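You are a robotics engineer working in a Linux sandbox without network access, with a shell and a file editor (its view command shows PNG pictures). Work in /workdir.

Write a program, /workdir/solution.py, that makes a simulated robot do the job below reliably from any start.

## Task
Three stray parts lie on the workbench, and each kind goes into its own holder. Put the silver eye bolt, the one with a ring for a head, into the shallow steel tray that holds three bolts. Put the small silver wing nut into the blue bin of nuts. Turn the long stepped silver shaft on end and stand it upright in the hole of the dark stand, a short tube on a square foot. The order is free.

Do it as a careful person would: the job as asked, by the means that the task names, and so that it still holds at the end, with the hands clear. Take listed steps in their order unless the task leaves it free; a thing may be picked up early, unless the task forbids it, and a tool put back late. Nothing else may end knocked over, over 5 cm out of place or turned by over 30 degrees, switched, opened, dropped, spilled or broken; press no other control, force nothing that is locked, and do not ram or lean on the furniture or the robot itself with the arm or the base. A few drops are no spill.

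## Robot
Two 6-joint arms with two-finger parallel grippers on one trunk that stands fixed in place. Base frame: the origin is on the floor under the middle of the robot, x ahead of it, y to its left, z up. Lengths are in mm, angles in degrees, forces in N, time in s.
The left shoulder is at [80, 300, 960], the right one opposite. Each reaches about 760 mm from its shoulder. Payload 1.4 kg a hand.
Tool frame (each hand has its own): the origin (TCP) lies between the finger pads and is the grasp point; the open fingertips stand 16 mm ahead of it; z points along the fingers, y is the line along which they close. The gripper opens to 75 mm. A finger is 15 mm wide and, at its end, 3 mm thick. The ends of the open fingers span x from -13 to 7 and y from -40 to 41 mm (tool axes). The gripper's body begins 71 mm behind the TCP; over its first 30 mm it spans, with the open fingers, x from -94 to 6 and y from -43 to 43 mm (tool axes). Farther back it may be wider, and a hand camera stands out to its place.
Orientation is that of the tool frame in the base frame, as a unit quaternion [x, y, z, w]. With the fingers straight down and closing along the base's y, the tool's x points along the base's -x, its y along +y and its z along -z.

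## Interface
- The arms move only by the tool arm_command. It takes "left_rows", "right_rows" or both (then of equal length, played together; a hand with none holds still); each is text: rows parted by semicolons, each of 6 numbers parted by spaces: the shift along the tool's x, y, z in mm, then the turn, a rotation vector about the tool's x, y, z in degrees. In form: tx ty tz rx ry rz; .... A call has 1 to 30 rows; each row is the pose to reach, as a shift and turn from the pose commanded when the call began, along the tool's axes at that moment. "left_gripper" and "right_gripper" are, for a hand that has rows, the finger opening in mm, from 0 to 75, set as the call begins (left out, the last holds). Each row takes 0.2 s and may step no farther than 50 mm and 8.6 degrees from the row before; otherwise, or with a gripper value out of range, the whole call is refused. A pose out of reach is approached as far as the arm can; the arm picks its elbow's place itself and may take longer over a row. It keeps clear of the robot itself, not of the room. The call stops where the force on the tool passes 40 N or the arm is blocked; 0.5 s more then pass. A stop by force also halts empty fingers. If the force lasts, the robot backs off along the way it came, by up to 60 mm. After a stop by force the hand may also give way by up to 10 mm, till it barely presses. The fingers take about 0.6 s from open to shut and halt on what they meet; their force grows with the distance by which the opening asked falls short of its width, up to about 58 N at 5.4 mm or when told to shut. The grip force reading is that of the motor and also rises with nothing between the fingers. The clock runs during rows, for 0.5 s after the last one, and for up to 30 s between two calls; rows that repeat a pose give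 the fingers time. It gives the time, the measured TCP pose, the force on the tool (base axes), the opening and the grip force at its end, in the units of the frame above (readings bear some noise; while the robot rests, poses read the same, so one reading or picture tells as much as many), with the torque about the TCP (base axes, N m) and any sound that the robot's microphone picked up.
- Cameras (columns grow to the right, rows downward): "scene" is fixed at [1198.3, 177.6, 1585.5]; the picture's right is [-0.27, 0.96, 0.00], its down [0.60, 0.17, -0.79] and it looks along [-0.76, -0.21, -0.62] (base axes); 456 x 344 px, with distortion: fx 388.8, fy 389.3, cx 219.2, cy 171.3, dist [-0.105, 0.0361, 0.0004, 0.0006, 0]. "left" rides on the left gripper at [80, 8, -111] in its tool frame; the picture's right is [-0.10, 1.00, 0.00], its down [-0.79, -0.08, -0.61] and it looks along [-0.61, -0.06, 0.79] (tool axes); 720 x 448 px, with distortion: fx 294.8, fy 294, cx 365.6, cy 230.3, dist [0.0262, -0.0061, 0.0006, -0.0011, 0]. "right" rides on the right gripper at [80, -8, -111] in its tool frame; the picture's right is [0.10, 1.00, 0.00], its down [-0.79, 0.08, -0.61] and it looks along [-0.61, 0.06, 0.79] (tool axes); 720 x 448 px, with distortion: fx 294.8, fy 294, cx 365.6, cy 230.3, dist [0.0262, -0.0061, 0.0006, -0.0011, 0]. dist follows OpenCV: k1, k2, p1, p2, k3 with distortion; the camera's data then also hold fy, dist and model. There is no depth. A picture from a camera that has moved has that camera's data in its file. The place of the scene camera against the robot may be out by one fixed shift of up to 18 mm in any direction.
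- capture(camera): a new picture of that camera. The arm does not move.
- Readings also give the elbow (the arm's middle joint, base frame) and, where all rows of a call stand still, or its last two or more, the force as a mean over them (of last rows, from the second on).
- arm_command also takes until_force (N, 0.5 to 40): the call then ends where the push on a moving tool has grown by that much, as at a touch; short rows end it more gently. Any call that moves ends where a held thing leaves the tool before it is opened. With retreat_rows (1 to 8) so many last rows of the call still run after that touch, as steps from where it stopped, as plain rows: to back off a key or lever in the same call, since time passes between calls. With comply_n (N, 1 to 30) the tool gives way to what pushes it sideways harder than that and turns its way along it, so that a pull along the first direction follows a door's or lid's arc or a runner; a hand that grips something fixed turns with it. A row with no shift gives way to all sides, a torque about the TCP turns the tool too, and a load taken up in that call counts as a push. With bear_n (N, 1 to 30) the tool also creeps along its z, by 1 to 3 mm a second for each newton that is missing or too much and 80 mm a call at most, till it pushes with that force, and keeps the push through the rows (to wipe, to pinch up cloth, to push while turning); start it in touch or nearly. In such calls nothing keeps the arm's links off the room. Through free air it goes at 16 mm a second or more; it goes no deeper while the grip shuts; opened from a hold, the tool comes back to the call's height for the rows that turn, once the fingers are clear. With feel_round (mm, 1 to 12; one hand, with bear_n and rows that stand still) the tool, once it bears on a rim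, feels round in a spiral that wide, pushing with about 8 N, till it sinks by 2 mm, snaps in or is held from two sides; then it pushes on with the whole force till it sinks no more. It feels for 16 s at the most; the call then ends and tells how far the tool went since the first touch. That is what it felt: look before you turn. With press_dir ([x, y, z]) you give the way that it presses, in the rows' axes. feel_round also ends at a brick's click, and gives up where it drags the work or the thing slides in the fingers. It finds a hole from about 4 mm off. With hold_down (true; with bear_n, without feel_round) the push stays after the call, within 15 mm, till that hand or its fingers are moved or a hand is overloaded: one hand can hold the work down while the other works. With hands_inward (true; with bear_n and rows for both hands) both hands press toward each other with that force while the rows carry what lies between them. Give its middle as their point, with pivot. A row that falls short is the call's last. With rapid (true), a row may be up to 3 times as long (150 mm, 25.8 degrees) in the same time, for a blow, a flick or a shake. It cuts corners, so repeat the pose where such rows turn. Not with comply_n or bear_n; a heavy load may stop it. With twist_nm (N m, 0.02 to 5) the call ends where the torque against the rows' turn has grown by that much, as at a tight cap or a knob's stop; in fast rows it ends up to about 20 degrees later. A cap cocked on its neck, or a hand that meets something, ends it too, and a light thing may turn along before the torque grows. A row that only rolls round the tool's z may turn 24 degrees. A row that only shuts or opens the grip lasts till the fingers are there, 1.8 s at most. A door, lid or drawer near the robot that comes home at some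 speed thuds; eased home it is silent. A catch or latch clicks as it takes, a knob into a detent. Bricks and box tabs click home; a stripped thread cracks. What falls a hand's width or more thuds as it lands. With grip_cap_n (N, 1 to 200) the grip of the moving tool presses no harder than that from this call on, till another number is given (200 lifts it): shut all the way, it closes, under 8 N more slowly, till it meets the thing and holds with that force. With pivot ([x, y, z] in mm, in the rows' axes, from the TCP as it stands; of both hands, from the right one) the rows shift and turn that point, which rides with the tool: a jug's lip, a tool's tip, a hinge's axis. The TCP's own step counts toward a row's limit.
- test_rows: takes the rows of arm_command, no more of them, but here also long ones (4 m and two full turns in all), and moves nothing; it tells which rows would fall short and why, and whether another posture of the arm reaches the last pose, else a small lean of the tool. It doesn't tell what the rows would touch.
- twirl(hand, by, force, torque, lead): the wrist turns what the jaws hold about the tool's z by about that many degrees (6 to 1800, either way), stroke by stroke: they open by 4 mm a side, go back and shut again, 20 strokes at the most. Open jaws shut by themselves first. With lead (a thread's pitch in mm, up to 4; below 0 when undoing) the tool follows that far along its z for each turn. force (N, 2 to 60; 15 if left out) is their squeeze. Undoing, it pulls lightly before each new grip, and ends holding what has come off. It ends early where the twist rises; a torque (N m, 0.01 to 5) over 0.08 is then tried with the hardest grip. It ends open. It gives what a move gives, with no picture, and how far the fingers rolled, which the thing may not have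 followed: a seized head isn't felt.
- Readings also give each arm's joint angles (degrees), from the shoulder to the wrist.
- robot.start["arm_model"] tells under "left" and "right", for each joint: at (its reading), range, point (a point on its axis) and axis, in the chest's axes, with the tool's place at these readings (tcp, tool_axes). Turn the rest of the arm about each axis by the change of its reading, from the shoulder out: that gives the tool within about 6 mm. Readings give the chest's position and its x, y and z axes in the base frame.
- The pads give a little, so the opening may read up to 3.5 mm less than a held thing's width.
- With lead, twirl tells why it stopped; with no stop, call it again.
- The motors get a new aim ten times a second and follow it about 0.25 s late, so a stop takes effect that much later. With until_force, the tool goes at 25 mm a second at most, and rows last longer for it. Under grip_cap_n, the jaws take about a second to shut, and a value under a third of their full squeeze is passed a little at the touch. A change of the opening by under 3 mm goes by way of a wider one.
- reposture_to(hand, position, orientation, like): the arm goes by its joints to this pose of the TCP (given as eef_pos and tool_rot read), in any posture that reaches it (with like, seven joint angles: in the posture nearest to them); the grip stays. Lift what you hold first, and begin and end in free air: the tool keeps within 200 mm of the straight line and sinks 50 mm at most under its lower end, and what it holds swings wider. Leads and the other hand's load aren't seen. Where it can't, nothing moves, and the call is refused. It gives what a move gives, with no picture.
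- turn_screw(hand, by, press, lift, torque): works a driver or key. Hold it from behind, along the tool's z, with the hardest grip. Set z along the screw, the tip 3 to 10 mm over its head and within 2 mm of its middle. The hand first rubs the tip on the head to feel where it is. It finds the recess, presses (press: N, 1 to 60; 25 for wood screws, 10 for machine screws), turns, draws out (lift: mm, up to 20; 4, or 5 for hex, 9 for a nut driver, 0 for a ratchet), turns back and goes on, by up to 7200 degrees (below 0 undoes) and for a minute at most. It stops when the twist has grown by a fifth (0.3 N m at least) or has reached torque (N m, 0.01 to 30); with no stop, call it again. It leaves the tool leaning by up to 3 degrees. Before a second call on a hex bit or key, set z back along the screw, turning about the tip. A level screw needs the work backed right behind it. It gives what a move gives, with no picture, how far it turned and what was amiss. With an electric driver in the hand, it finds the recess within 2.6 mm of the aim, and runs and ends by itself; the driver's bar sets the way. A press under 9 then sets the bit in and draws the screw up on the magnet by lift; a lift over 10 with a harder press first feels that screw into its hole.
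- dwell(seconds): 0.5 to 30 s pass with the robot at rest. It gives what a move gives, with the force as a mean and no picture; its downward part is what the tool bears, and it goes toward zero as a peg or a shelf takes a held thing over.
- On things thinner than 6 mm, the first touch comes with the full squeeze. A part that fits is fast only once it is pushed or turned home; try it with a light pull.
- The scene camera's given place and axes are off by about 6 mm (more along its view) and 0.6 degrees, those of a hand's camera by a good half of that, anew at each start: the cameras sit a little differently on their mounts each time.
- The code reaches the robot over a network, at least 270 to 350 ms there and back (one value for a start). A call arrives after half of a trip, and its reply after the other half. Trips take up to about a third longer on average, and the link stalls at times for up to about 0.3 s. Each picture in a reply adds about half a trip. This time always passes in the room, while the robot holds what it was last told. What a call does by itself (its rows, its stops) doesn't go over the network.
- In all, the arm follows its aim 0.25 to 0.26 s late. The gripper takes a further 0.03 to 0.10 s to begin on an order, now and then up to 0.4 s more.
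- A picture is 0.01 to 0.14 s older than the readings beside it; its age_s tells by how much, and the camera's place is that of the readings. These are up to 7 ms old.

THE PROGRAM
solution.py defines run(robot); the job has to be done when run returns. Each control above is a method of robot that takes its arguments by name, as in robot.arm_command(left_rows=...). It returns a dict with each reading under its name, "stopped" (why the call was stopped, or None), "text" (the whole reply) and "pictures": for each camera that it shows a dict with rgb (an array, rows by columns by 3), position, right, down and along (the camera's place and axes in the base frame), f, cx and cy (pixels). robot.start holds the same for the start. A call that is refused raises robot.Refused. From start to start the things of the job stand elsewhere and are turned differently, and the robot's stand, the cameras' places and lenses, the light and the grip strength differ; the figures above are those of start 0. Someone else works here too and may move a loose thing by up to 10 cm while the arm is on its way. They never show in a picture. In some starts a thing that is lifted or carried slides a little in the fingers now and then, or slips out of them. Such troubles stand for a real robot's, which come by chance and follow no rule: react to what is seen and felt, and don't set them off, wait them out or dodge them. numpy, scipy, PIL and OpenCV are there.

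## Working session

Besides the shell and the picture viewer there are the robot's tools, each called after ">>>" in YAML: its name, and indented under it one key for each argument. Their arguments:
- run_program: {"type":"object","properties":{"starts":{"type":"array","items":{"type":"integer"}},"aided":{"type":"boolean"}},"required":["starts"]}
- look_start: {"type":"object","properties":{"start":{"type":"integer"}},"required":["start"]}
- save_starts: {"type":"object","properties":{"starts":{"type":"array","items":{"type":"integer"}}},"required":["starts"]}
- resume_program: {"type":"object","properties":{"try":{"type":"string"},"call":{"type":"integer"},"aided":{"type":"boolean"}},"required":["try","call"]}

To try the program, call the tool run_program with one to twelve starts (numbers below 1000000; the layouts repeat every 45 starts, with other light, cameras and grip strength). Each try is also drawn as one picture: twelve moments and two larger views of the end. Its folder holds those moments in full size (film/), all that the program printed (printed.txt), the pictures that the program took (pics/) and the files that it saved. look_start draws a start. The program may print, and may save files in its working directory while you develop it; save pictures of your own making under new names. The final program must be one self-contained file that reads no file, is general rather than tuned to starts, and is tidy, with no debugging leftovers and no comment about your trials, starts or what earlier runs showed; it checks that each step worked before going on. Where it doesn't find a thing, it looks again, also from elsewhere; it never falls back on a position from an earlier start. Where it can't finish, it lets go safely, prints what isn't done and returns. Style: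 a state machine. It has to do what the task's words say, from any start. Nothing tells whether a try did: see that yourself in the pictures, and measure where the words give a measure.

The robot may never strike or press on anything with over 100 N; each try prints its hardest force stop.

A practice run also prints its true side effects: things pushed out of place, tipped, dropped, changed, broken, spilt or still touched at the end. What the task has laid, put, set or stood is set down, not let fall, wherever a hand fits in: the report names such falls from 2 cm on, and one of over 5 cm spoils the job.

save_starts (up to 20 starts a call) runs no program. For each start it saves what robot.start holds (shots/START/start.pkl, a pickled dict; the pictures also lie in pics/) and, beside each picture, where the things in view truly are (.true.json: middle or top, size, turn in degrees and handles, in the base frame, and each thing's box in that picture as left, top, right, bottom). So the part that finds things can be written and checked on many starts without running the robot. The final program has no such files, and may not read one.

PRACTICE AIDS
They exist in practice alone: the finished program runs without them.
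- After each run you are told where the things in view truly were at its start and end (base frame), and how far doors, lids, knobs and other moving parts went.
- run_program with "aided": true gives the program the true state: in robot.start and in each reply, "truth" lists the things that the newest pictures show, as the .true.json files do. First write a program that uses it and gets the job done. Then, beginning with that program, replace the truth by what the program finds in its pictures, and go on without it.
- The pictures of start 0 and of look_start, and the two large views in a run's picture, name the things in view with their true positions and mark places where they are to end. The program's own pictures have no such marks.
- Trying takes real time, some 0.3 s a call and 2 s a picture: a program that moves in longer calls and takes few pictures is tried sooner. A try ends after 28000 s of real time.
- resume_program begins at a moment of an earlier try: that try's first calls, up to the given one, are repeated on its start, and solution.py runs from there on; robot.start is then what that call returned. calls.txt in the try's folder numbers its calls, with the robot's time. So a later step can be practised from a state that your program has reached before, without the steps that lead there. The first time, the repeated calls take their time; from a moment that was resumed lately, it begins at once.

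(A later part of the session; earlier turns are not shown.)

```bash
cd /workdir && cat src/70_job.py
```

```text
# ---------------------------------------------------------------- the job

SURVEY = ((440, 300, 32, 0), (440, 130, 34, 0), (540, 140, 42, -70), (560, 260, 42, 80))
PARKED = (380, 330, 25, 0)
MOST_TRIES = 8


def in_pads(pose, change):
    """A part in the tool's frame, slid along x and z and turned about y."""
    zero = change[..., 0] * 0
    return Frame(np.stack([change[..., 0], zero, change[..., 1]], -1) + (0, 0, 10), turn(1, change[..., 2])) @ pose.shifted((0, 0, -10))


class Job:
    """The state machine: each state is a method that returns the next state."""

    def __init__(self, robot):
        self.hands = [Hand(robot, side) for side in SIDES]
        self.world = World(robot, self.hands)
        self.waiting, self.undone = ["eye bolt", "wing nut", "shaft"], []
        self.name = self.holder = self.hand = self.pinch = self.grip = self.target = self.place = self.way = None
        self.tries = 0

    def run(self):
        state = self.survey
        while state is not None:
            log("STATE", state.__name__, self.name)
            try:
                state = state()
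            except Stopped as reason:
                print(f"A move was stopped: {reason}")
                state = self.recover

    # ------------------------------------------------------------ helpers

    def partner(self, hand):
        return self.hands[hand is self.hands[0]]

    def planner(self, hand, without=None):
        return Planner(hand.arm, self.world.obstacles(without), self.partner(hand).balls)

    def post(self, hand, x, y, tilt, roll):
        """A pose high over the bench, given for the left hand and mirrored for the right."""
        mirror = 1 if hand.side == "left" else -1
        place = np.array([x, y * mirror, BENCH + 220])
        heading = np.degrees(np.arctan2(*(place - hand.arm.base)[1::-1]))
        return Frame(place, attitude(heading, tilt) @ turn(2, roll * mirror))

    def travel(self, hand, tool, opening=None):
        path = self.planner(hand).route(hand.goal, hand.arm.true_joints(tool), max(hand.width, opening or 0), hand.held)
        hand.trim = np.zeros(6)
        hand.follow(path, 20 if hand.held else 35, opening)

    def park(self, hand):
        tool = self.post(hand, *PARKED)
        if length(hand.tool.origin - tool.origin) > 40:
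            self.travel(hand, tool, None if hand.held else OPEN)

    def peek(self, points, distance, slope, earlier=(), hands=None):
        """A new view of some points, by whichever free hand gets the best one."""
        hands = hands or [hand for hand in self.hands if hand.held is None]
        options = [(*self.planner(hand).viewpoint(points, distance, slope, earlier, OPEN, None), hand) for hand in hands]
        tool, cost, hand = min(options, key=lambda option: option[1] + length(option[0].origin - option[2].tool.origin) / 400)
        log("peek", hand.side, tool.origin, cost)
        if cost > 100:
            return self.world.look()
        self.travel(hand, tool, OPEN)
        return self.world.look(hand)

    def tour(self):
        """Pictures of the whole bench from the free hands and the scene camera."""
        views = []
        for hand in self.hands:
            if hand.held is None:
                if self.world.things:
                    self.park(self.partner(hand))
                for place in SURVEY:
                    self.travel(hand, self.post(hand, *place), OPEN)
                    views.append(self.world.look(hand))
                self.park(hand)
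        return views + [self.world.look()]

    def relocate(self, name, around, views=()):
        """Finds a thing that is not where it was: first nearby, then all over the bench."""
        views = [*views, self.world.look()]
        self.world.things.pop(name, None)
        ring = np.r_[around[:2], BENCH + 5] + level_ring(0, 0, 60)[::6]
        for attempt in range(3):
            views.append(self.peek(ring, 280, 60, views))
            if attempt and self.world.search(name, views):
                return True
        return self.world.search(name, self.tour())

    def descend(self, hand, way):
        """Goes down a way in stages, settles over its end and touches down; gives by how much it stays too high."""
        heights = way.origin[:, 2] - way.origin[0, 2]
        near = Frame(way.origin[0], way.axes[0]).nudged(way[0].change_to(way[1]) * 12 / heights[1]) if heights[1] > 12 else way[2]
        hand.move(way[-2:3:-1])
        hand.correct()
        hand.move(way[3:1:-1])
        hand.correct()
        hand.move(near, 10)
        hand.settle()
        log("near", hand.miss())
        for push in (2, 7, 12):
            hand.move(raised(way[0], -push), 5)
            high = hand.tool.origin[2] - way.origin[0, 2]
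            log("touch", push, high, hand.miss())
            if high < 1.5:
                break
        return high

    def release(self, opening):
        self.hand.fingers(opening)
        self.hand.held, self.hand.weight = None, 0.0

    def holds(self):
        return self.pinch.widths[0] < self.hand.width < self.pinch.widths[1]

    # ------------------------------------------------------------ states

    def survey(self):
        for hand in self.hands:
            hand.move(Frame(hand.tool.origin + (-40, 0, 110), hand.tool.axes @ turn(1, -6)), 35)
        views = self.tour()
        for name in SHAPES:
            if not self.world.search(name, views):
                self.relocate(name, np.array([620.0, 0.0]))
        for name in self.world.inside:
            if name in self.world.things:
                self.world.list_contents(name)
        self.world.bench = Bench(views, self.world.things.values())
        return self.choose

    def choose(self):
        if not self.waiting:
            return self.finish
        self.name, self.tries = self.waiting.pop(0), 0
        self.holder = HOLDERS[self.name]
        return self.plan

    def give_up(self, reason):
        self.undone.append(f"the {self.name} is not in the {self.holder}: {reason}")
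        return self.choose

    def plan(self):
        """Chooses hand and grip, for the holder or else for moving the part to a better place."""
        self.tries += 1
        if self.tries > MOST_TRIES:
            return self.give_up("too many tries failed")
        for name in (self.name, self.holder):
            if name not in self.world.things:
                return self.give_up(f"the {name} was not found")
        part, holder = self.world.things[self.name], self.world.things[self.holder]
        planners = {hand: self.planner(hand, self.name) for hand in self.hands}
        self.pinch, self.target = PINCHES[self.name], None
        choice, cost, self.hand = min(((*planners[hand].job(part, holder), hand) for hand in self.hands), key=lambda job: job[1])
        log("job", self.hand.side, choice, cost)
        if cost > SOUND:
            held = grip_poses(part, self.pinch, np.array(self.pinch.ideal[0], float))[1]
            least, taker = min(((planner.place(held, holder)[1], planner) for planner in planners.values()), key=lambda job: job[0])
            shifts = [(*planners[hand].shift(part, pinch, taker, self.world.bench), hand, pinch) for hand in self.hands
                      for pinch in ([self.pinch, SHAFT_END] if part.shape is SHAFT else [self.pinch])]
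            shift, shift_cost, hand, pinch = min(shifts, key=lambda job: job[1])
            log("shift", hand.side, shift, shift_cost, least)
            if shift_cost + least + 1 < cost:
                choice, cost, self.hand, self.pinch = shift, shift_cost, hand, pinch
                self.target = slide(part.pose, shift[4:])
        if cost > 100:
            return self.give_up("no hand can get at it")
        self.grip, self.place = choice[:4], choice[4:]
        return self.approach

    def way_to_part(self):
        tool, held = grip_poses(self.world.things[self.name], self.pinch, self.grip)[:2]
        return self.planner(self.hand, self.name).way_out(tool, self.pinch.opening, None, 60), held

    def approach(self):
        """Hovers over the part and makes sure that it still lies there."""
        self.park(self.partner(self.hand))
        self.travel(self.hand, self.way_to_part()[0][-1], OPEN)
        view = self.world.look(self.hand)
        if self.world.confirm(self.name, view) is False:
            self.relocate(self.name, self.world.things[self.name].centre, [view])
            return self.plan
        return self.grasp

    def grasp(self):
        hand = self.hand
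        self.way, held = self.way_to_part()
        hand.follow([hand.arm.true_joints(self.way[-1])], opening=self.pinch.opening)
        high = self.descend(hand, self.way) if not self.pinch.gap else self.reach_down(hand, self.way)
        if high < 5:
            hand.fingers(0)
            log("width", hand.width)
            if self.holds():
                hand.held = held.at(hand.tool.inverse() @ self.way[0]) if False else held
                self.world.things.pop(self.name)
                return self.drag if self.target is not None and held.shape is SHAFT else self.lift
            hand.fingers(self.pinch.opening)
        hand.move(self.way)
        self.relocate(self.name, self.world.things[self.name].centre)
        return self.plan

    def reach_down(self, hand, way):
        hand.move(way[-2:3:-1])
        hand.correct()
        hand.move(way[3:1:-1])
        hand.settle(1.5, 2)
        hand.move(way[1::-1], 8)
        hand.settle(1.5, 2)
        log("reach", hand.miss())
        return -hand.miss()[2]

    def drag(self):
        """Slides the shaft over the bench to its better place."""
        hand = self.hand
        goal = self.target @ hand.held.pose.inverse()
        hand.bear(3.0)
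        hand.move(goal, 5)
        for _ in range(6):
            log("drag", hand.miss())
            if length(hand.miss()[:2]) < 3:
                break
            hand.correct(0.7, (1, 1, 0, 0, 0, 0.5))
            hand.follow([hand.goal], 5)
        hand.weight = 0.0
        hand.relax()
        return self.let_lie

    def let_lie(self):
        """Lets go of a part that rests on the bench and looks where it lies."""
        hand = self.hand
        centre, yaw = hand.held.at(hand.tool).centre, hand.held.at(hand.tool).pose.yaw
        shape = hand.held.shape
        self.release(self.pinch.opening)
        hand.move(self.planner(hand).way_out(hand.tool, self.pinch.opening, None, 70)[1:])
        view = self.world.look(hand)
        part = fit(Thing(shape, on_bench(*centre[:2], yaw) @ Frame(np.multiply(shape.centre, (-1, -1, 0)))), [view], self.world.others(self.name))
        log("lies", part)
        if part.match > shape.least_match:
            self.world.things[self.name] = part
        else:
            self.relocate(self.name, centre, [view])
        return self.plan

    def lift(self):
        hand = self.hand
        if hand.held.shape.weight:
            hand.bear(hand.held.shape.weight)
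        hand.move(self.way[1:], 10)
        if not self.holds():
            return self.recover
        return self.carry if self.target is None else self.set_aside

    def set_aside(self):
        hand = self.hand
        way = self.planner(hand).way_out(self.target @ hand.held.pose.inverse(), self.pinch.opening, hand.held, 60)
        self.travel(hand, way[-1])
        if not self.holds():
            return self.recover
        self.descend(hand, way)
        return self.let_lie

    def way_to_box(self):
        hand, box = self.hand, self.world.things[self.holder]
        planner = self.planner(hand)
        self.place, cost = planner.place(hand.held, box, self.place)
        log("place", self.place, cost)
        tool = planner.placing(hand.held, box, self.place[None])[0][0]
        top = box.balls[0][:, 2].max() + 35
        return planner.way_out(tool, self.pinch.loose, hand.held, max(top - lowest_tip(tool, 0), 45))

    def carry(self):
        """Brings the part over its box and makes sure of both."""
        if self.holder == "stand":
            return self.raise_shaft
        hand = self.hand
        self.travel(hand, self.way_to_box()[-1])
        view = self.world.look(hand)
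        if not self.holds():
            return self.recover
        if self.world.confirm(self.holder, view) is False:
            self.park(hand)
            if not self.relocate(self.holder, self.world.things[self.holder].centre, [view]):
                return self.recover
            self.place = None
            return self.carry
        seen = fit(hand.held.at(hand.tool), [view], move=lambda pose, change: hand.tool @ in_pads(hand.tool.inverse() @ pose, change), spread=(5, 3, 10))
        log("in hand", seen.match, hand.held.pose.change_to(hand.tool.inverse() @ seen.pose))
        return self.lay

    def lay(self):
        hand = self.hand
        self.way = self.way_to_box()
        hand.move(self.way[-1])
        high = self.descend(hand, self.way)
        if high > 9:
            hand.move(self.way[1:])
            self.tries += 1
            return self.carry if self.tries < MOST_TRIES else self.recover
        self.target = hand.held.at(hand.tool)
        self.release(self.pinch.loose)
        hand.move(self.way[1:], 10)
        return self.check_box

    def check_box(self):
        """Looks into the box for the part."""
        box, views = self.world.things[self.holder], []
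        for _ in range(2):
            views.append(self.peek(self.target.centre + level_ring(0, 0, 15)[::8], 190, 70, views))
            found = [thing for shape in SHAPES[self.name] for thing in scan(shape, box, views, 4)]
            found = [thing for thing in found if length(thing.centre - self.target.centre) < 60]
            log("check", self.target.centre, *found[:3])
            if any(thing.match > thing.shape.least_match for thing in found):
                return self.choose
        return self.plan if self.relocate(self.name, self.target.centre, views) else self.give_up("it was not seen there")

    def shaft_tool(self, height):
        return upright(self.world.things["stand"], self.place[0], height) @ self.hand.held.pose.inverse()

    def raise_shaft(self):
        """Turns the shaft on end over the stand."""
        hand = self.hand
        self.place = self.planner(hand).place(hand.held, self.world.things["stand"])[0]
        self.travel(hand, self.shaft_tool(HOLE_DEPTH + 30))
        hand.correct(share=np.ones(6))
        hand.move(self.shaft_tool(HOLE_DEPTH + 15))
        hand.settle(2, 3)
        return self.align if self.holds() else self.recover

    def align(self):
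        """Measures the hanging shaft against the hole with the other hand's camera and brings it in line."""
        hand, stand = self.hand, self.world.things["stand"]
        points = stand.pose.origin + np.outer((45, 70, 100, 130), UP)
        views = []
        for slope in (25, 40):
            views.append(self.peek(points[:2] if views else points, 230, slope, views))
            if self.world.confirm("stand", views[-1]) is False:
                if not self.relocate("stand", stand.centre, views):
                    return self.recover
                return self.raise_shaft
        guess = hand.held.at(hand.tool)
        seen = fit_hanging(guess, views)
        log("hanging", seen.match, guess.pose.change_to(seen.pose))
        hand.held = seen.at(hand.tool.inverse())
        self.place = self.planner(hand).place(hand.held, self.world.things["stand"], self.place)[0]
        return self.insert

    def insert(self):
        hand = self.hand
        hand.move(self.shaft_tool(HOLE_DEPTH + 8), 8)
        hand.settle(1.0, 5)
        log("over", hand.miss())
        self.world.look(self.partner(hand))
        hand.move(self.shaft_tool(HOLE_DEPTH - 15), 4)
        log("enter", hand.miss())
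        if hand.miss()[2] < -10:
            hand.tremble()
            log("tremble", hand.miss())
        if hand.miss()[2] < -10:
            hand.move(self.shaft_tool(HOLE_DEPTH + 15), 8)
            hand.settle(2, 2)
            self.tries += 1
            return self.align if self.tries < MOST_TRIES else self.recover
        hand.move(self.shaft_tool(-5.0), 6)
        log("down", hand.miss())
        hand.bear(0.0)
        log("borne", hand.miss())
        hand.relax()
        self.release(OPEN)
        hand.move(hand.tool @ Frame((0, 0, -60)), 12)
        return self.check_stand

    def check_stand(self):
        view = self.world.look(self.partner(self.hand))
        self.world.confirm("stand", view)
        guess = Thing(SHAFT, upright(self.world.things["stand"], 0.0, 0.0))
        seen = fit_hanging(guess, [view])
        log("standing", seen.match, guess.pose.change_to(seen.pose))
        self.world.things["shaft"] = guess
        return self.choose

    def recover(self):
        hand = self.hand
        log("recover", hand.width)
        where = hand.tool.origin
        hand.held, hand.weight = None, 0.0
        hand.relax()
        hand.fingers(OPEN)
        self.park(hand)
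        self.relocate(self.name, where)
        return self.plan

    def finish(self):
        for hand in self.hands:
            self.park(hand)
        print("Not done: " + "; ".join(self.undone) if self.undone else "All three parts are in their holders.")


def run(robot):
    Job(robot).run()
```

```bash
cd /workdir && cat src/25_shapes.py src/30_views.py
```

```text
# ---------------------------------------------------------------- shapes

def block(low, high):
    """A box between two corners, as a solid: its frame, half sizes and corner radius."""
    return Frame(np.add(low, high) / 2), np.subtract(high, low) / 2, 0.0


def drum(start, end, radius):
    """A cylinder whose axis lies in the plane y = 0, as a solid."""
    along = np.subtract(end, start)
    frame = Frame(np.add(start, end) / 2, turn(1, np.degrees(np.arctan2(along[0], along[2]))))
    return frame, np.array([radius, radius, length(along) / 2]), radius


def wire(corners, radius=0.0, step=6.0):
    """Outline points along a line through the corners: place, direction and radius of each."""
    corners = np.asarray(corners, float)
    run = np.r_[0, np.cumsum(length(np.diff(corners, axis=0)))]
    stops = np.linspace(0, run[-1], max(2, round(run[-1] / step)) + 1)
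    points = np.stack([np.interp(stops, run, column) for column in corners.T], -1)
    along = np.diff(points, axis=0)
    rows = np.c_[points[:-1] + along / 2, along / length(along)[:, None], np.full(len(along), radius)]
    return np.vstack([rows, rows * (1, 1, 1, -1, -1, -1, 1)]) if radius else rows


def oval(middle, first, second):
    angle = np.linspace(0, 2 * np.pi, 49)[:, None]
    return middle + np.cos(angle) * first + np.sin(angle) * second


def level_ring(x, z, radius):
    return oval((x, 0, z), (radius, 0, 0), (0, radius, 0))


def rectangle(x, y, z):
    return [(x, y, z), (-x, y, z), (-x, -y, z), (x, -y, z), (x, y, z)]


def open_box(x, y, height, wall, front):
    return [block((-x, -y, 0), (x, y, wall)), block((-x, -y, 0), (x, wall - y, front)),
            block((-x, y - wall, 0), (x, y, height)), block((-x, -y, 0), (wall - x, y, height)),
            block((x - wall, -y, 0), (x, y, height))]


@dataclass(eq=False)
class Shape:
    """A thing in its own frame, whose origin lies on the bench when the thing rests there.

    Each of the levels pairs a height above the bench with the cross-section that shows there.
    """
    name: str
    solids: list
    outline: np.ndarray
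    colour: str
    period: int
    levels: tuple
    centre: tuple = (0, 0, 0)
    weight: float = 0.0
    least_match: float = 0.2

    @cached_property
    def reach(self):
        return length(self.outline[:, :3]).max() + self.outline[:, 6].max()

    @property
    def floor(self):
        """Half length, half width and height of a box's floor."""
        return self.solids[0][1] * (1, 1, 2)

    @cached_property
    def balls(self):
        rows = np.unique(self.outline[:, [0, 1, 2, 6]], axis=0)
        return rows[np.linspace(0, len(rows) - 1, min(len(rows), 36)).astype(int)]

    def distance(self, points):
        """Signed distance of points, given in the shape's frame, from its solids."""
        nearest = np.inf
        for frame, half, radius in self.solids:
            beyond = abs((points - frame.origin) @ frame.axes) - half
            a, b, c = beyond[..., 0] + radius, beyond[..., 1] + radius, beyond[..., 2]
            flat = np.hypot(np.maximum(a, 0), np.maximum(b, 0)) + np.minimum(np.maximum(a, b), 0) - radius
            gap = np.hypot(np.maximum(flat, 0), np.maximum(c, 0)) + np.minimum(np.maximum(flat, c), 0)
            nearest = np.minimum(nearest, gap)
        return nearest

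    def hides(self, points, eye):
        """Whether the solids stand between each point and the eye, all in the shape's frame."""
        hidden = np.zeros(points.shape[:-1], bool)
        for frame, half, radius in self.solids:
            inner = half - np.minimum(half / 2, 1) - (0.2 * radius, 0.2 * radius, 0)
            start, ray = (points - frame.origin) @ frame.axes, (eye - points) @ frame.axes + 1e-9
            enter, leave = (-np.sign(ray) * inner - start) / ray, (np.sign(ray) * inner - start) / ray
            hidden |= np.maximum(enter.max(-1), 0) < np.minimum(leave.min(-1), 1)
        return hidden

    def toppled(self, frame):
        """The same thing at rest in another way."""
        outline = np.c_[frame.place(self.outline[:, :3]), self.outline[:, 3:6] @ frame.axes.T, self.outline[:, 6]]
        solids = [(frame @ own, half, radius) for own, half, radius in self.solids]
        return Shape(self.name, solids, outline, self.colour, 360, self.levels, frame.place(np.array([self.centre]))[0])


SHAFT_STEPS = ((95, 42.5, 12.5), (42.5, -27, 16), (-27, -95, 12.5))
SHAFT = Shape(
    "shaft", [drum((a, 0, 16), (b, 0, 16), r) for a, b, r in SHAFT_STEPS],
    np.vstack([wire([(a, 0, 16), (b, 0, 16)], r, 8) for a, b, r in SHAFT_STEPS]
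              + [wire(oval((x, 0, 16), (0, r, 0), (0, 0, r)), step=5)
                 for x, r in ((95, 11.5), (42.5, 16), (-27, 16), (-65, 12.5), (-95, 11.5))]),
    "steel", 360, ((16, 16),), (2.6, 0, 16), 8.7)
BOLT = Shape(
    "eye bolt", [drum((-26.3, 0, 0), (-26.3, 0, 8), 16.2), drum((-12, 0, 4), (42.5, 0, 4), 4)],
    np.vstack([wire(level_ring(-26.3, 4, 12.6), 3.7, 4), wire([(-9, 0, 4), (42.5, 0, 4)], 4.1, 4),
               wire(oval((42.5, 0, 4), (0, 3.5, 0), (0, 0, 3.5)), step=2)]),
    "steel", 360, ((4, 4),), (-7.5, 0, 4))
NUT = Shape(
    "wing nut", [drum((0, 0, 0), (0, 0, 10), 6.5)] + [drum((5 * s, 0, 6), (17.5 * s, 0, 18), 2.5) for s in (1, -1)],
    np.vstack([wire([(0, 0, 1), (0, 0, 8)], 7, 2), wire(level_ring(0, 0, 6.7), step=2), wire(level_ring(0, 9.2, 3.8), step=2)]
              + [wire(oval((12 * s, 0, 12), (5.5 * s, 0, 5.5), (-3 * s, 0, 3.1))[np.r_[32:49, :17]], step=2) for s in (1, -1)]),
    "steel", 180, ((5, 5),), (0, 0, 7))
TOPPLED_NUT = NUT.toppled(Frame((0, 7, 7), turn(0, 100)))
TRAY = Shape(
    "tray", open_box(75, 50, 28, 2, 28),
    np.vstack([wire(rectangle(73, 49, 28), step=8), wire(rectangle(70, 47, 2), step=8)]),
    "steel", 180, ((28, 1),))
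BIN = Shape(
    "bin", open_box(74, 116, 125, 4, 68),
    np.vstack([wire([(71, 115, 0), (-71, 115, 0), (-71, -113, 0), (71, -113, 0), (71, 115, 0)], step=14),
               wire([(-73, -115, 68), (73, -115, 68)], step=8),
               wire([(-71, -113, 0), (-73, -113, 125), (-73, 116, 125), (73, 116, 125), (73, -113, 125), (71, -113, 0)], step=10)]
              + [wire([(71 * s, 115, 0), (73 * s, 116, 125)], step=10) for s in (1, -1)]),
    "blue", 360, ((2, 2),))
STAND = Shape(
    "stand", [block((-40, -40, 0), (40, 40, 8)), drum((0, 0, 0), (0, 0, 48), 24)],
    np.vstack([wire(rectangle(39, 39, z)) for z in (0, 7)] + [wire([(0, 0, 8), (0, 0, 47.5)], 23.5, 4)]
              + [wire(level_ring(0, 47.5, r), step=4) for r in (23.5, 13.8)]),
    "dark", 90, ((4, 4), (40, 40)))
FLANGE_BOLT = Shape(
    "bolt", [drum((-19.5, 0, 10), (-13, 0, 9), 9.5), drum((-13, 0, 9), (20, 0, 5), 5)],
    np.vstack([wire([(-19.5, 0, 10), (-13, 0, 9)], 8.7, 2), wire([(-11, 0, 9), (20, 0, 5)], 4.7, 6),
               wire([(-4, 0, 11.5), (20, 0, 8.5)], step=3)]
              + [wire(oval((x, 0, z), (0, r, 0), (r / 7, 0, r)), step=3)
                 for x, z, r in ((-19.5, 10, 8.5), (-13, 9, 8.7), (20, 5, 4.5))]),
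    "steel", 360, ((7, 7),), (0, 0, 8), least_match=0.1)
HEX_NUT = Shape(
    "nut", [drum((0, 0, 0), (0, 0, 8), 9.5)],
    np.vstack([wire(level_ring(0, z, r), step=3) for z, r in ((0, 9), (8, 8.7), (8, 4.7))]),
    "steel", 1, ((4, 4),), (0, 0, 4))
CONTENTS = {TRAY: (FLANGE_BOLT, 3), BIN: (HEX_NUT, 10)}
# ---------------------------------------------------------------- pictures and calibration

def camera_frame(picture):
    axes = np.array([picture["right"], picture["down"], picture["along"]]).T
    return Frame(picture["position"], spin(spin_of(axes)))


def bench_grid(area, step, height=0.0):
    x, y = np.meshgrid(np.arange(area[0], area[1], step), np.arange(area[2], area[3], step), indexing="ij")
    return np.stack([x, y, np.full(x.shape, BENCH + height)], -1).astype(np.float32)


def meet_bench(camera, rays):
    rays = rays @ np.swapaxes(camera.axes, -1, -2)
    origin = camera.origin[..., None, :]
    return origin + rays * (BENCH - origin[..., 2:]) / rays[..., 2:]


class View:
    """A picture, the pose of its camera, what in it the robot covers and what looks like the bench's wood."""

    def __init__(self, picture, camera, arm=None, q=None, robot_balls=()):
        self.camera, self.arm, self.q = camera, arm, q
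        self.focal = np.array([picture["f"], picture["fy"]], np.float32)
        self.middle = np.array([picture["cx"], picture["cy"]], np.float32)
        self.lens = [float(value) for value in picture["dist"]]
        self.rgb = np.asarray(picture["rgb"], np.uint8)
        self.size = np.array(self.rgb.shape[1::-1])
        self.tied = False
        self.depth = self.robot_depth(robot_balls)
        self.wood = self.find_wood()

    def pixel(self, rays):
        depth = np.maximum(rays[..., 2], 1e-3)
        x, y = rays[..., 0] / depth, rays[..., 1] / depth
        square = np.minimum(x * x + y * y, 3.0)
        k1, k2, p1, p2, k3 = self.lens
        gain = 1 + square * (k1 + square * (k2 + square * k3))
        bent = np.stack([x * gain + 2 * p1 * x * y + p2 * (square + 2 * x * x),
                         y * gain + p1 * (square + 2 * y * y) + 2 * p2 * x * y], -1)
        return np.clip(bent * self.focal + self.middle, -3000, 3000)

    def rays_to(self, points):
        return (points - self.camera.origin.astype(points.dtype)) @ self.camera.axes.astype(points.dtype)

    def project(self, points):
        return self.pixel(self.rays_to(points))

    def robot_depth(self, robot_balls):
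        """How far the robot is at each pixel, in steps of 5 mm; 255 where it is not in the picture."""
        depth = np.full(self.rgb.shape[:2], 255, np.uint8)
        balls = [(ray, radius) for middles, radii in robot_balls for ray, radius in zip(self.rays_to(middles), radii)]
        for ray, radius in sorted(balls, key=lambda ball: -ball[0][2]):
            if ray[2] > max(radius + 10, 0.5 * length(ray)):
                middle = tuple(int(value) for value in self.pixel(ray))
                cv2.circle(depth, middle, int(radius * self.focal[0] / ray[2]) + 2, min(int(ray[2] / 5), 254), -1)
        return cv2.morphologyEx(depth, cv2.MORPH_OPEN, np.ones((9, 9), np.uint8))

    def shows(self, points):
        """Whether points lie in the picture and not behind the robot."""
        rays = self.rays_to(points)
        pixels = self.pixel(rays).astype(int)
        inside = np.clip(pixels, 2, self.size - 3)
        depth = self.depth[inside[..., 1], inside[..., 0]]
        return (rays[..., 2] > 0) & (pixels == inside).all(-1) & ((depth == 255) | (rays[..., 2] / 5 < depth))

    def sample(self, image, points):
        """Values of an image at a two-dimensional array of points; zero outside the picture."""
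        return cv2.remap(image, self.project(points).astype(np.float32), None, cv2.INTER_LINEAR)

    def find_wood(self):
        colour = np.log(blur(self.rgb.astype(np.float32), 1.0) + 8)
        red, green, blue = cv2.split(colour)
        hue = np.dstack([red - green, green - blue, colour.mean(-1)])
        probe = self.sample(hue, bench_grid(AREA, 8)).reshape(-1, 3)
        probe = probe[(probe[:, 0] + probe[:, 1] > 0.12) & (probe[:, 0] < 0.35) & (probe[:, 2] > 4.5)]
        if len(probe) < 20:
            return np.zeros_like(self.depth)
        usual = np.median(probe, 0)
        warmth = hue[..., :2] @ usual[:2] / (usual[:2] @ usual[:2])
        tint = hue[..., :2] @ np.array([usual[1], -usual[0]]) / length(usual[:2])
        wood = (warmth > 0.5) & (warmth < 1.8) & (abs(tint) < 0.06) & (hue[..., 2] > usual[2] - 0.9)
        wood = cv2.morphologyEx(wood.astype(np.uint8), cv2.MORPH_CLOSE, np.ones((3, 3), np.uint8))
        wood = cv2.morphologyEx(wood, cv2.MORPH_OPEN, np.ones((7, 7), np.uint8))
        return cv2.erode(wood, np.ones((5, 5), np.uint8), borderValue=0)

    def grain(self, step, sigma):
        """The wood's grain as seen from straight above, and where it is seen."""
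        points = bench_grid(AREA, step)
        *colours, wood = cv2.split(self.sample(np.dstack([self.rgb, self.wood]).astype(np.float32), points))
        grey = np.log(sum(colours) / 3 + 8)
        seen = ((wood > 0.99) & (self.camera.origin[2] - BENCH > 0.25 * length(self.rays_to(points))))
        seen = seen.astype(np.float32)
        fine, coarse = (blur(grey * seen, s / step) / (blur(seen, s / step) + 1e-4) for s in (sigma, 4 * sigma))
        return np.tanh((fine - coarse) / 0.04) * seen, seen


def match_patches(first, second, step, half, reach):
    """Bench points of the first grain picture and where they show in the second."""
    (grain, seen), (other, other_seen) = first, second
    half, reach = int(half / step), int(reach / step)
    other = cv2.copyMakeBorder(other, reach, reach, reach, reach, cv2.BORDER_CONSTANT, value=0) + 1e-4
    box = (2 * half + 1, 2 * half + 1)
    usable = (cv2.blur(seen, box) > 0.65) & (cv2.blur(other_seen, box) > 0.4)
    places = [(i, j) for i in range(half, grain.shape[0] - half, int(18 / step))
              for j in range(half, grain.shape[1] - half, int(18 / step)) if usable[i, j]]
    found = []
    for i, j in places[::len(places) // 160 + 1]:
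        window = other[i - half:i + half + 2 * reach + 1, j - half:j + half + 2 * reach + 1]
        score = cv2.matchTemplate(window, grain[i - half:i + half + 1, j - half:j + half + 1], cv2.TM_CCORR_NORMED)
        u, v = np.unravel_index(score.argmax(), score.shape)
        if score[u, v] > 0.4 and 0 < u < 2 * reach and 0 < v < 2 * reach:
            du, dv = ((c - a) / (4 * b - 2 * a - 2 * c + 1e-9) for a, b, c in (score[u - 1:u + 2, v], score[u, v - 1:v + 2]))
            found.append((i, j, i + u + du - reach, j + v + dv - reach))
    found = np.array(found, float).reshape(-1, 2, 2) * step + (AREA[0], AREA[2])
    return found[:, 0].copy(), found[:, 1].copy()


def tie(view, other, reach):
    """Rays of two views that meet the same bench points, or None if the grain does not match."""
    view = copy.copy(view)
    guess = view.camera
    for step, sigma, half, reach, tolerance in ((2, 2.0, 30, reach, 5.0), (1, 1.5, 20, 10, 2.0), (1, 1.2, 16, 4, 1.2)):
        here, there = match_patches(view.grain(step, sigma), other.grain(step, sigma), step, half, reach)
        if len(here) < 10:
            return None
        if step > 1:
            agree = cv2.estimateAffine2D(here, there, ransacReprojThreshold=tolerance)[1]
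        else:
            agree = cv2.findHomography(here, there, cv2.RANSAC, tolerance)[1]
        if agree is None or agree.sum() < 10:
            return None
        here, there = (np.c_[points, np.full(len(points), BENCH)][agree.ravel() > 0] for points in (here, there))
        rays = view.rays_to(here)

        def misfit(change):
            return np.r_[(meet_bench(guess.nudged(change), rays) - there).ravel() * 2 / tolerance,
                         change / (15, 15, 15, 5, 5, 5)]

        view.camera = guess.nudged(least_squares(misfit, np.zeros(6), loss="soft_l1", max_nfev=15).x)
    return (rays, other.rays_to(there)) if len(rays) >= 15 and agree.mean() > 0.5 else None


FINGERTIPS = np.array([[3.7, -39.6, 16.0], [3.7, 39.6, 16.0]])


def find_fingertips(views):
    """Pixels of the two open fingertips: the tops of what stays dark in all of a hand's pictures."""
    brightest = np.max([blur(view.rgb.max(-1).astype(np.float32), 0.6) for view in views], 0)
    expected = views[0].pixel(views[0].arm.camera.inverse().place(FINGERTIPS))
    tips = []
    for u, v in expected.astype(int):
        window = cv2.resize(brightest[v - 25:v + 45, u - 35:u + 35], None, fx=4, fy=4)
        dark = (window < 1.3 * np.percentile(window, 12) + 22).astype(np.uint8)
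        count, labels = cv2.connectedComponents(cv2.morphologyEx(dark, cv2.MORPH_OPEN, np.ones((7, 7), np.uint8)))
        if not labels[-1].any():
            return None
        rows, columns = np.nonzero(labels == 1 + np.bincount(labels[-1])[1:].argmax())
        depth = (rows - rows.min()) / 4
        if not (20 < np.sum(depth < 6) / 16 < 55 and 170 < np.sum(depth < 20) / 16 < 330):
            return None
        tips.append(((columns[depth < 1.5].mean() - 1.5) / 4 + u - 35, (rows.min() - 1.5) / 4 + v - 25))
    apart = np.diff(tips - expected, axis=0)[0]
    return np.array(tips) if abs(apart[0]) < 10 and abs(apart[1]) < 3.5 else None


class Calibration:
    """Adjusts all camera poses and the arms' errors together, so that the grain agrees."""

    def __init__(self, arms, scene):
        self.arms = list(arms)
        self.scene, self.scene_given = scene, scene.camera
        self.views = [scene]
        self.ties = []

    def add(self, view, fingers_open):
        """Ties a hand's picture to the scene camera's and to those that overlap it most."""
        seen = view.grain(4, 4)[1]
        earlier = sorted(self.views[1:], key=lambda other: -np.sum(seen * other.seen))
        view.seen, view.fingers_open = seen, fingers_open
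        settled = sum(other.arm is view.arm for other in earlier) > 1
        for other in earlier[:2] + ([] if settled else [self.scene]):
            rays = tie(view, other, 24 if settled else 70)
            if rays is not None:
                self.ties.append((len(self.views), self.views.index(other), *rays))
                view.tied = True
        if view.tied:
            self.views.append(view)
            own = [other for other in self.views if other.arm is view.arm and other.fingers_open]
            tips = find_fingertips(own) if own and fingers_open else None
            if tips is not None:
                view.arm.fingertips = tips
            self.adjust()

    def adjust(self):
        count = len(self.views)
        size = len(Arm.USUAL)
        for _ in range(4):
            normal = np.zeros((6 * count + 2 * size,) * 2)
            pull = np.zeros(len(normal))
            for misfit, index, robust in self.terms():
                now = misfit(np.zeros(len(index)))
                slope = np.array([misfit(step) - now for step in np.eye(len(index)) * 1e-3]) * 1e3
                weighted = slope / np.sqrt(1 + (now * robust) ** 2)
                normal[np.ix_(index, index)] += weighted @ slope.T
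                pull[index] -= weighted @ now
            change = np.linalg.solve(normal, pull)
            for view, step in zip(self.views, change[:6 * count].reshape(-1, 6)):
                view.camera = view.camera.nudged(step)
            for arm, step in zip(self.arms, change[6 * count:].reshape(2, -1)):
                arm.errors = arm.errors + step
            if abs(change).max() < 0.3:
                break

    def terms(self):
        """Each misfit as a function of a change, the change's place among all, and its robustness."""
        def pose(i):
            return np.arange(6 * i, 6 * i + 6)

        def errors(arm):
            return 6 * len(self.views) + len(Arm.USUAL) * self.arms.index(arm) + np.arange(len(Arm.USUAL))

        for i, j, rays, other_rays in self.ties:
            def grain(change):
                first, second = self.views[i].camera.nudged(change[:6]), self.views[j].camera.nudged(change[6:])
                here, there = meet_bench(first, rays), meet_bench(second, other_rays)
                far = np.hypot(length(here - first.origin), length(there - second.origin))
                return ((here - there)[:, :2] / (0.002 * far[:, None])).ravel()
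            yield grain, np.r_[pose(i), pose(j)], 2.0

        for i, view in enumerate(self.views[1:], 1):
            def carried(change):
                now = view.arm.errors + change[6:]
                camera = view.arm.true_tool(view.q, now) @ view.arm.seat(now)
                return camera.change_to(view.camera.nudged(change[:6])) / (0.9, 0.9, 0.7, 0.12, 0.12, 0.12)
            yield carried, np.r_[pose(i), errors(view.arm)], 0.5

        def fixed(change):
            return self.scene_given.change_to(self.scene.camera.nudged(change)) / (12, 12, 12, 0.6, 0.6, 0.6)
        yield fixed, pose(0), 0.0

        for arm in self.arms:
            def usual(change):
                misfit = (arm.errors + change - Arm.USUAL) / Arm.SPREAD
                if arm.fingertips is None:
                    return misfit
                view = next(view for view in self.views if view.arm is arm)
                tips = view.pixel(arm.seat(arm.errors + change).inverse().place(FINGERTIPS))
                return np.r_[misfit, (tips - arm.fingertips).ravel() / 0.6]
            yield usual, errors(arm), 0.0
```

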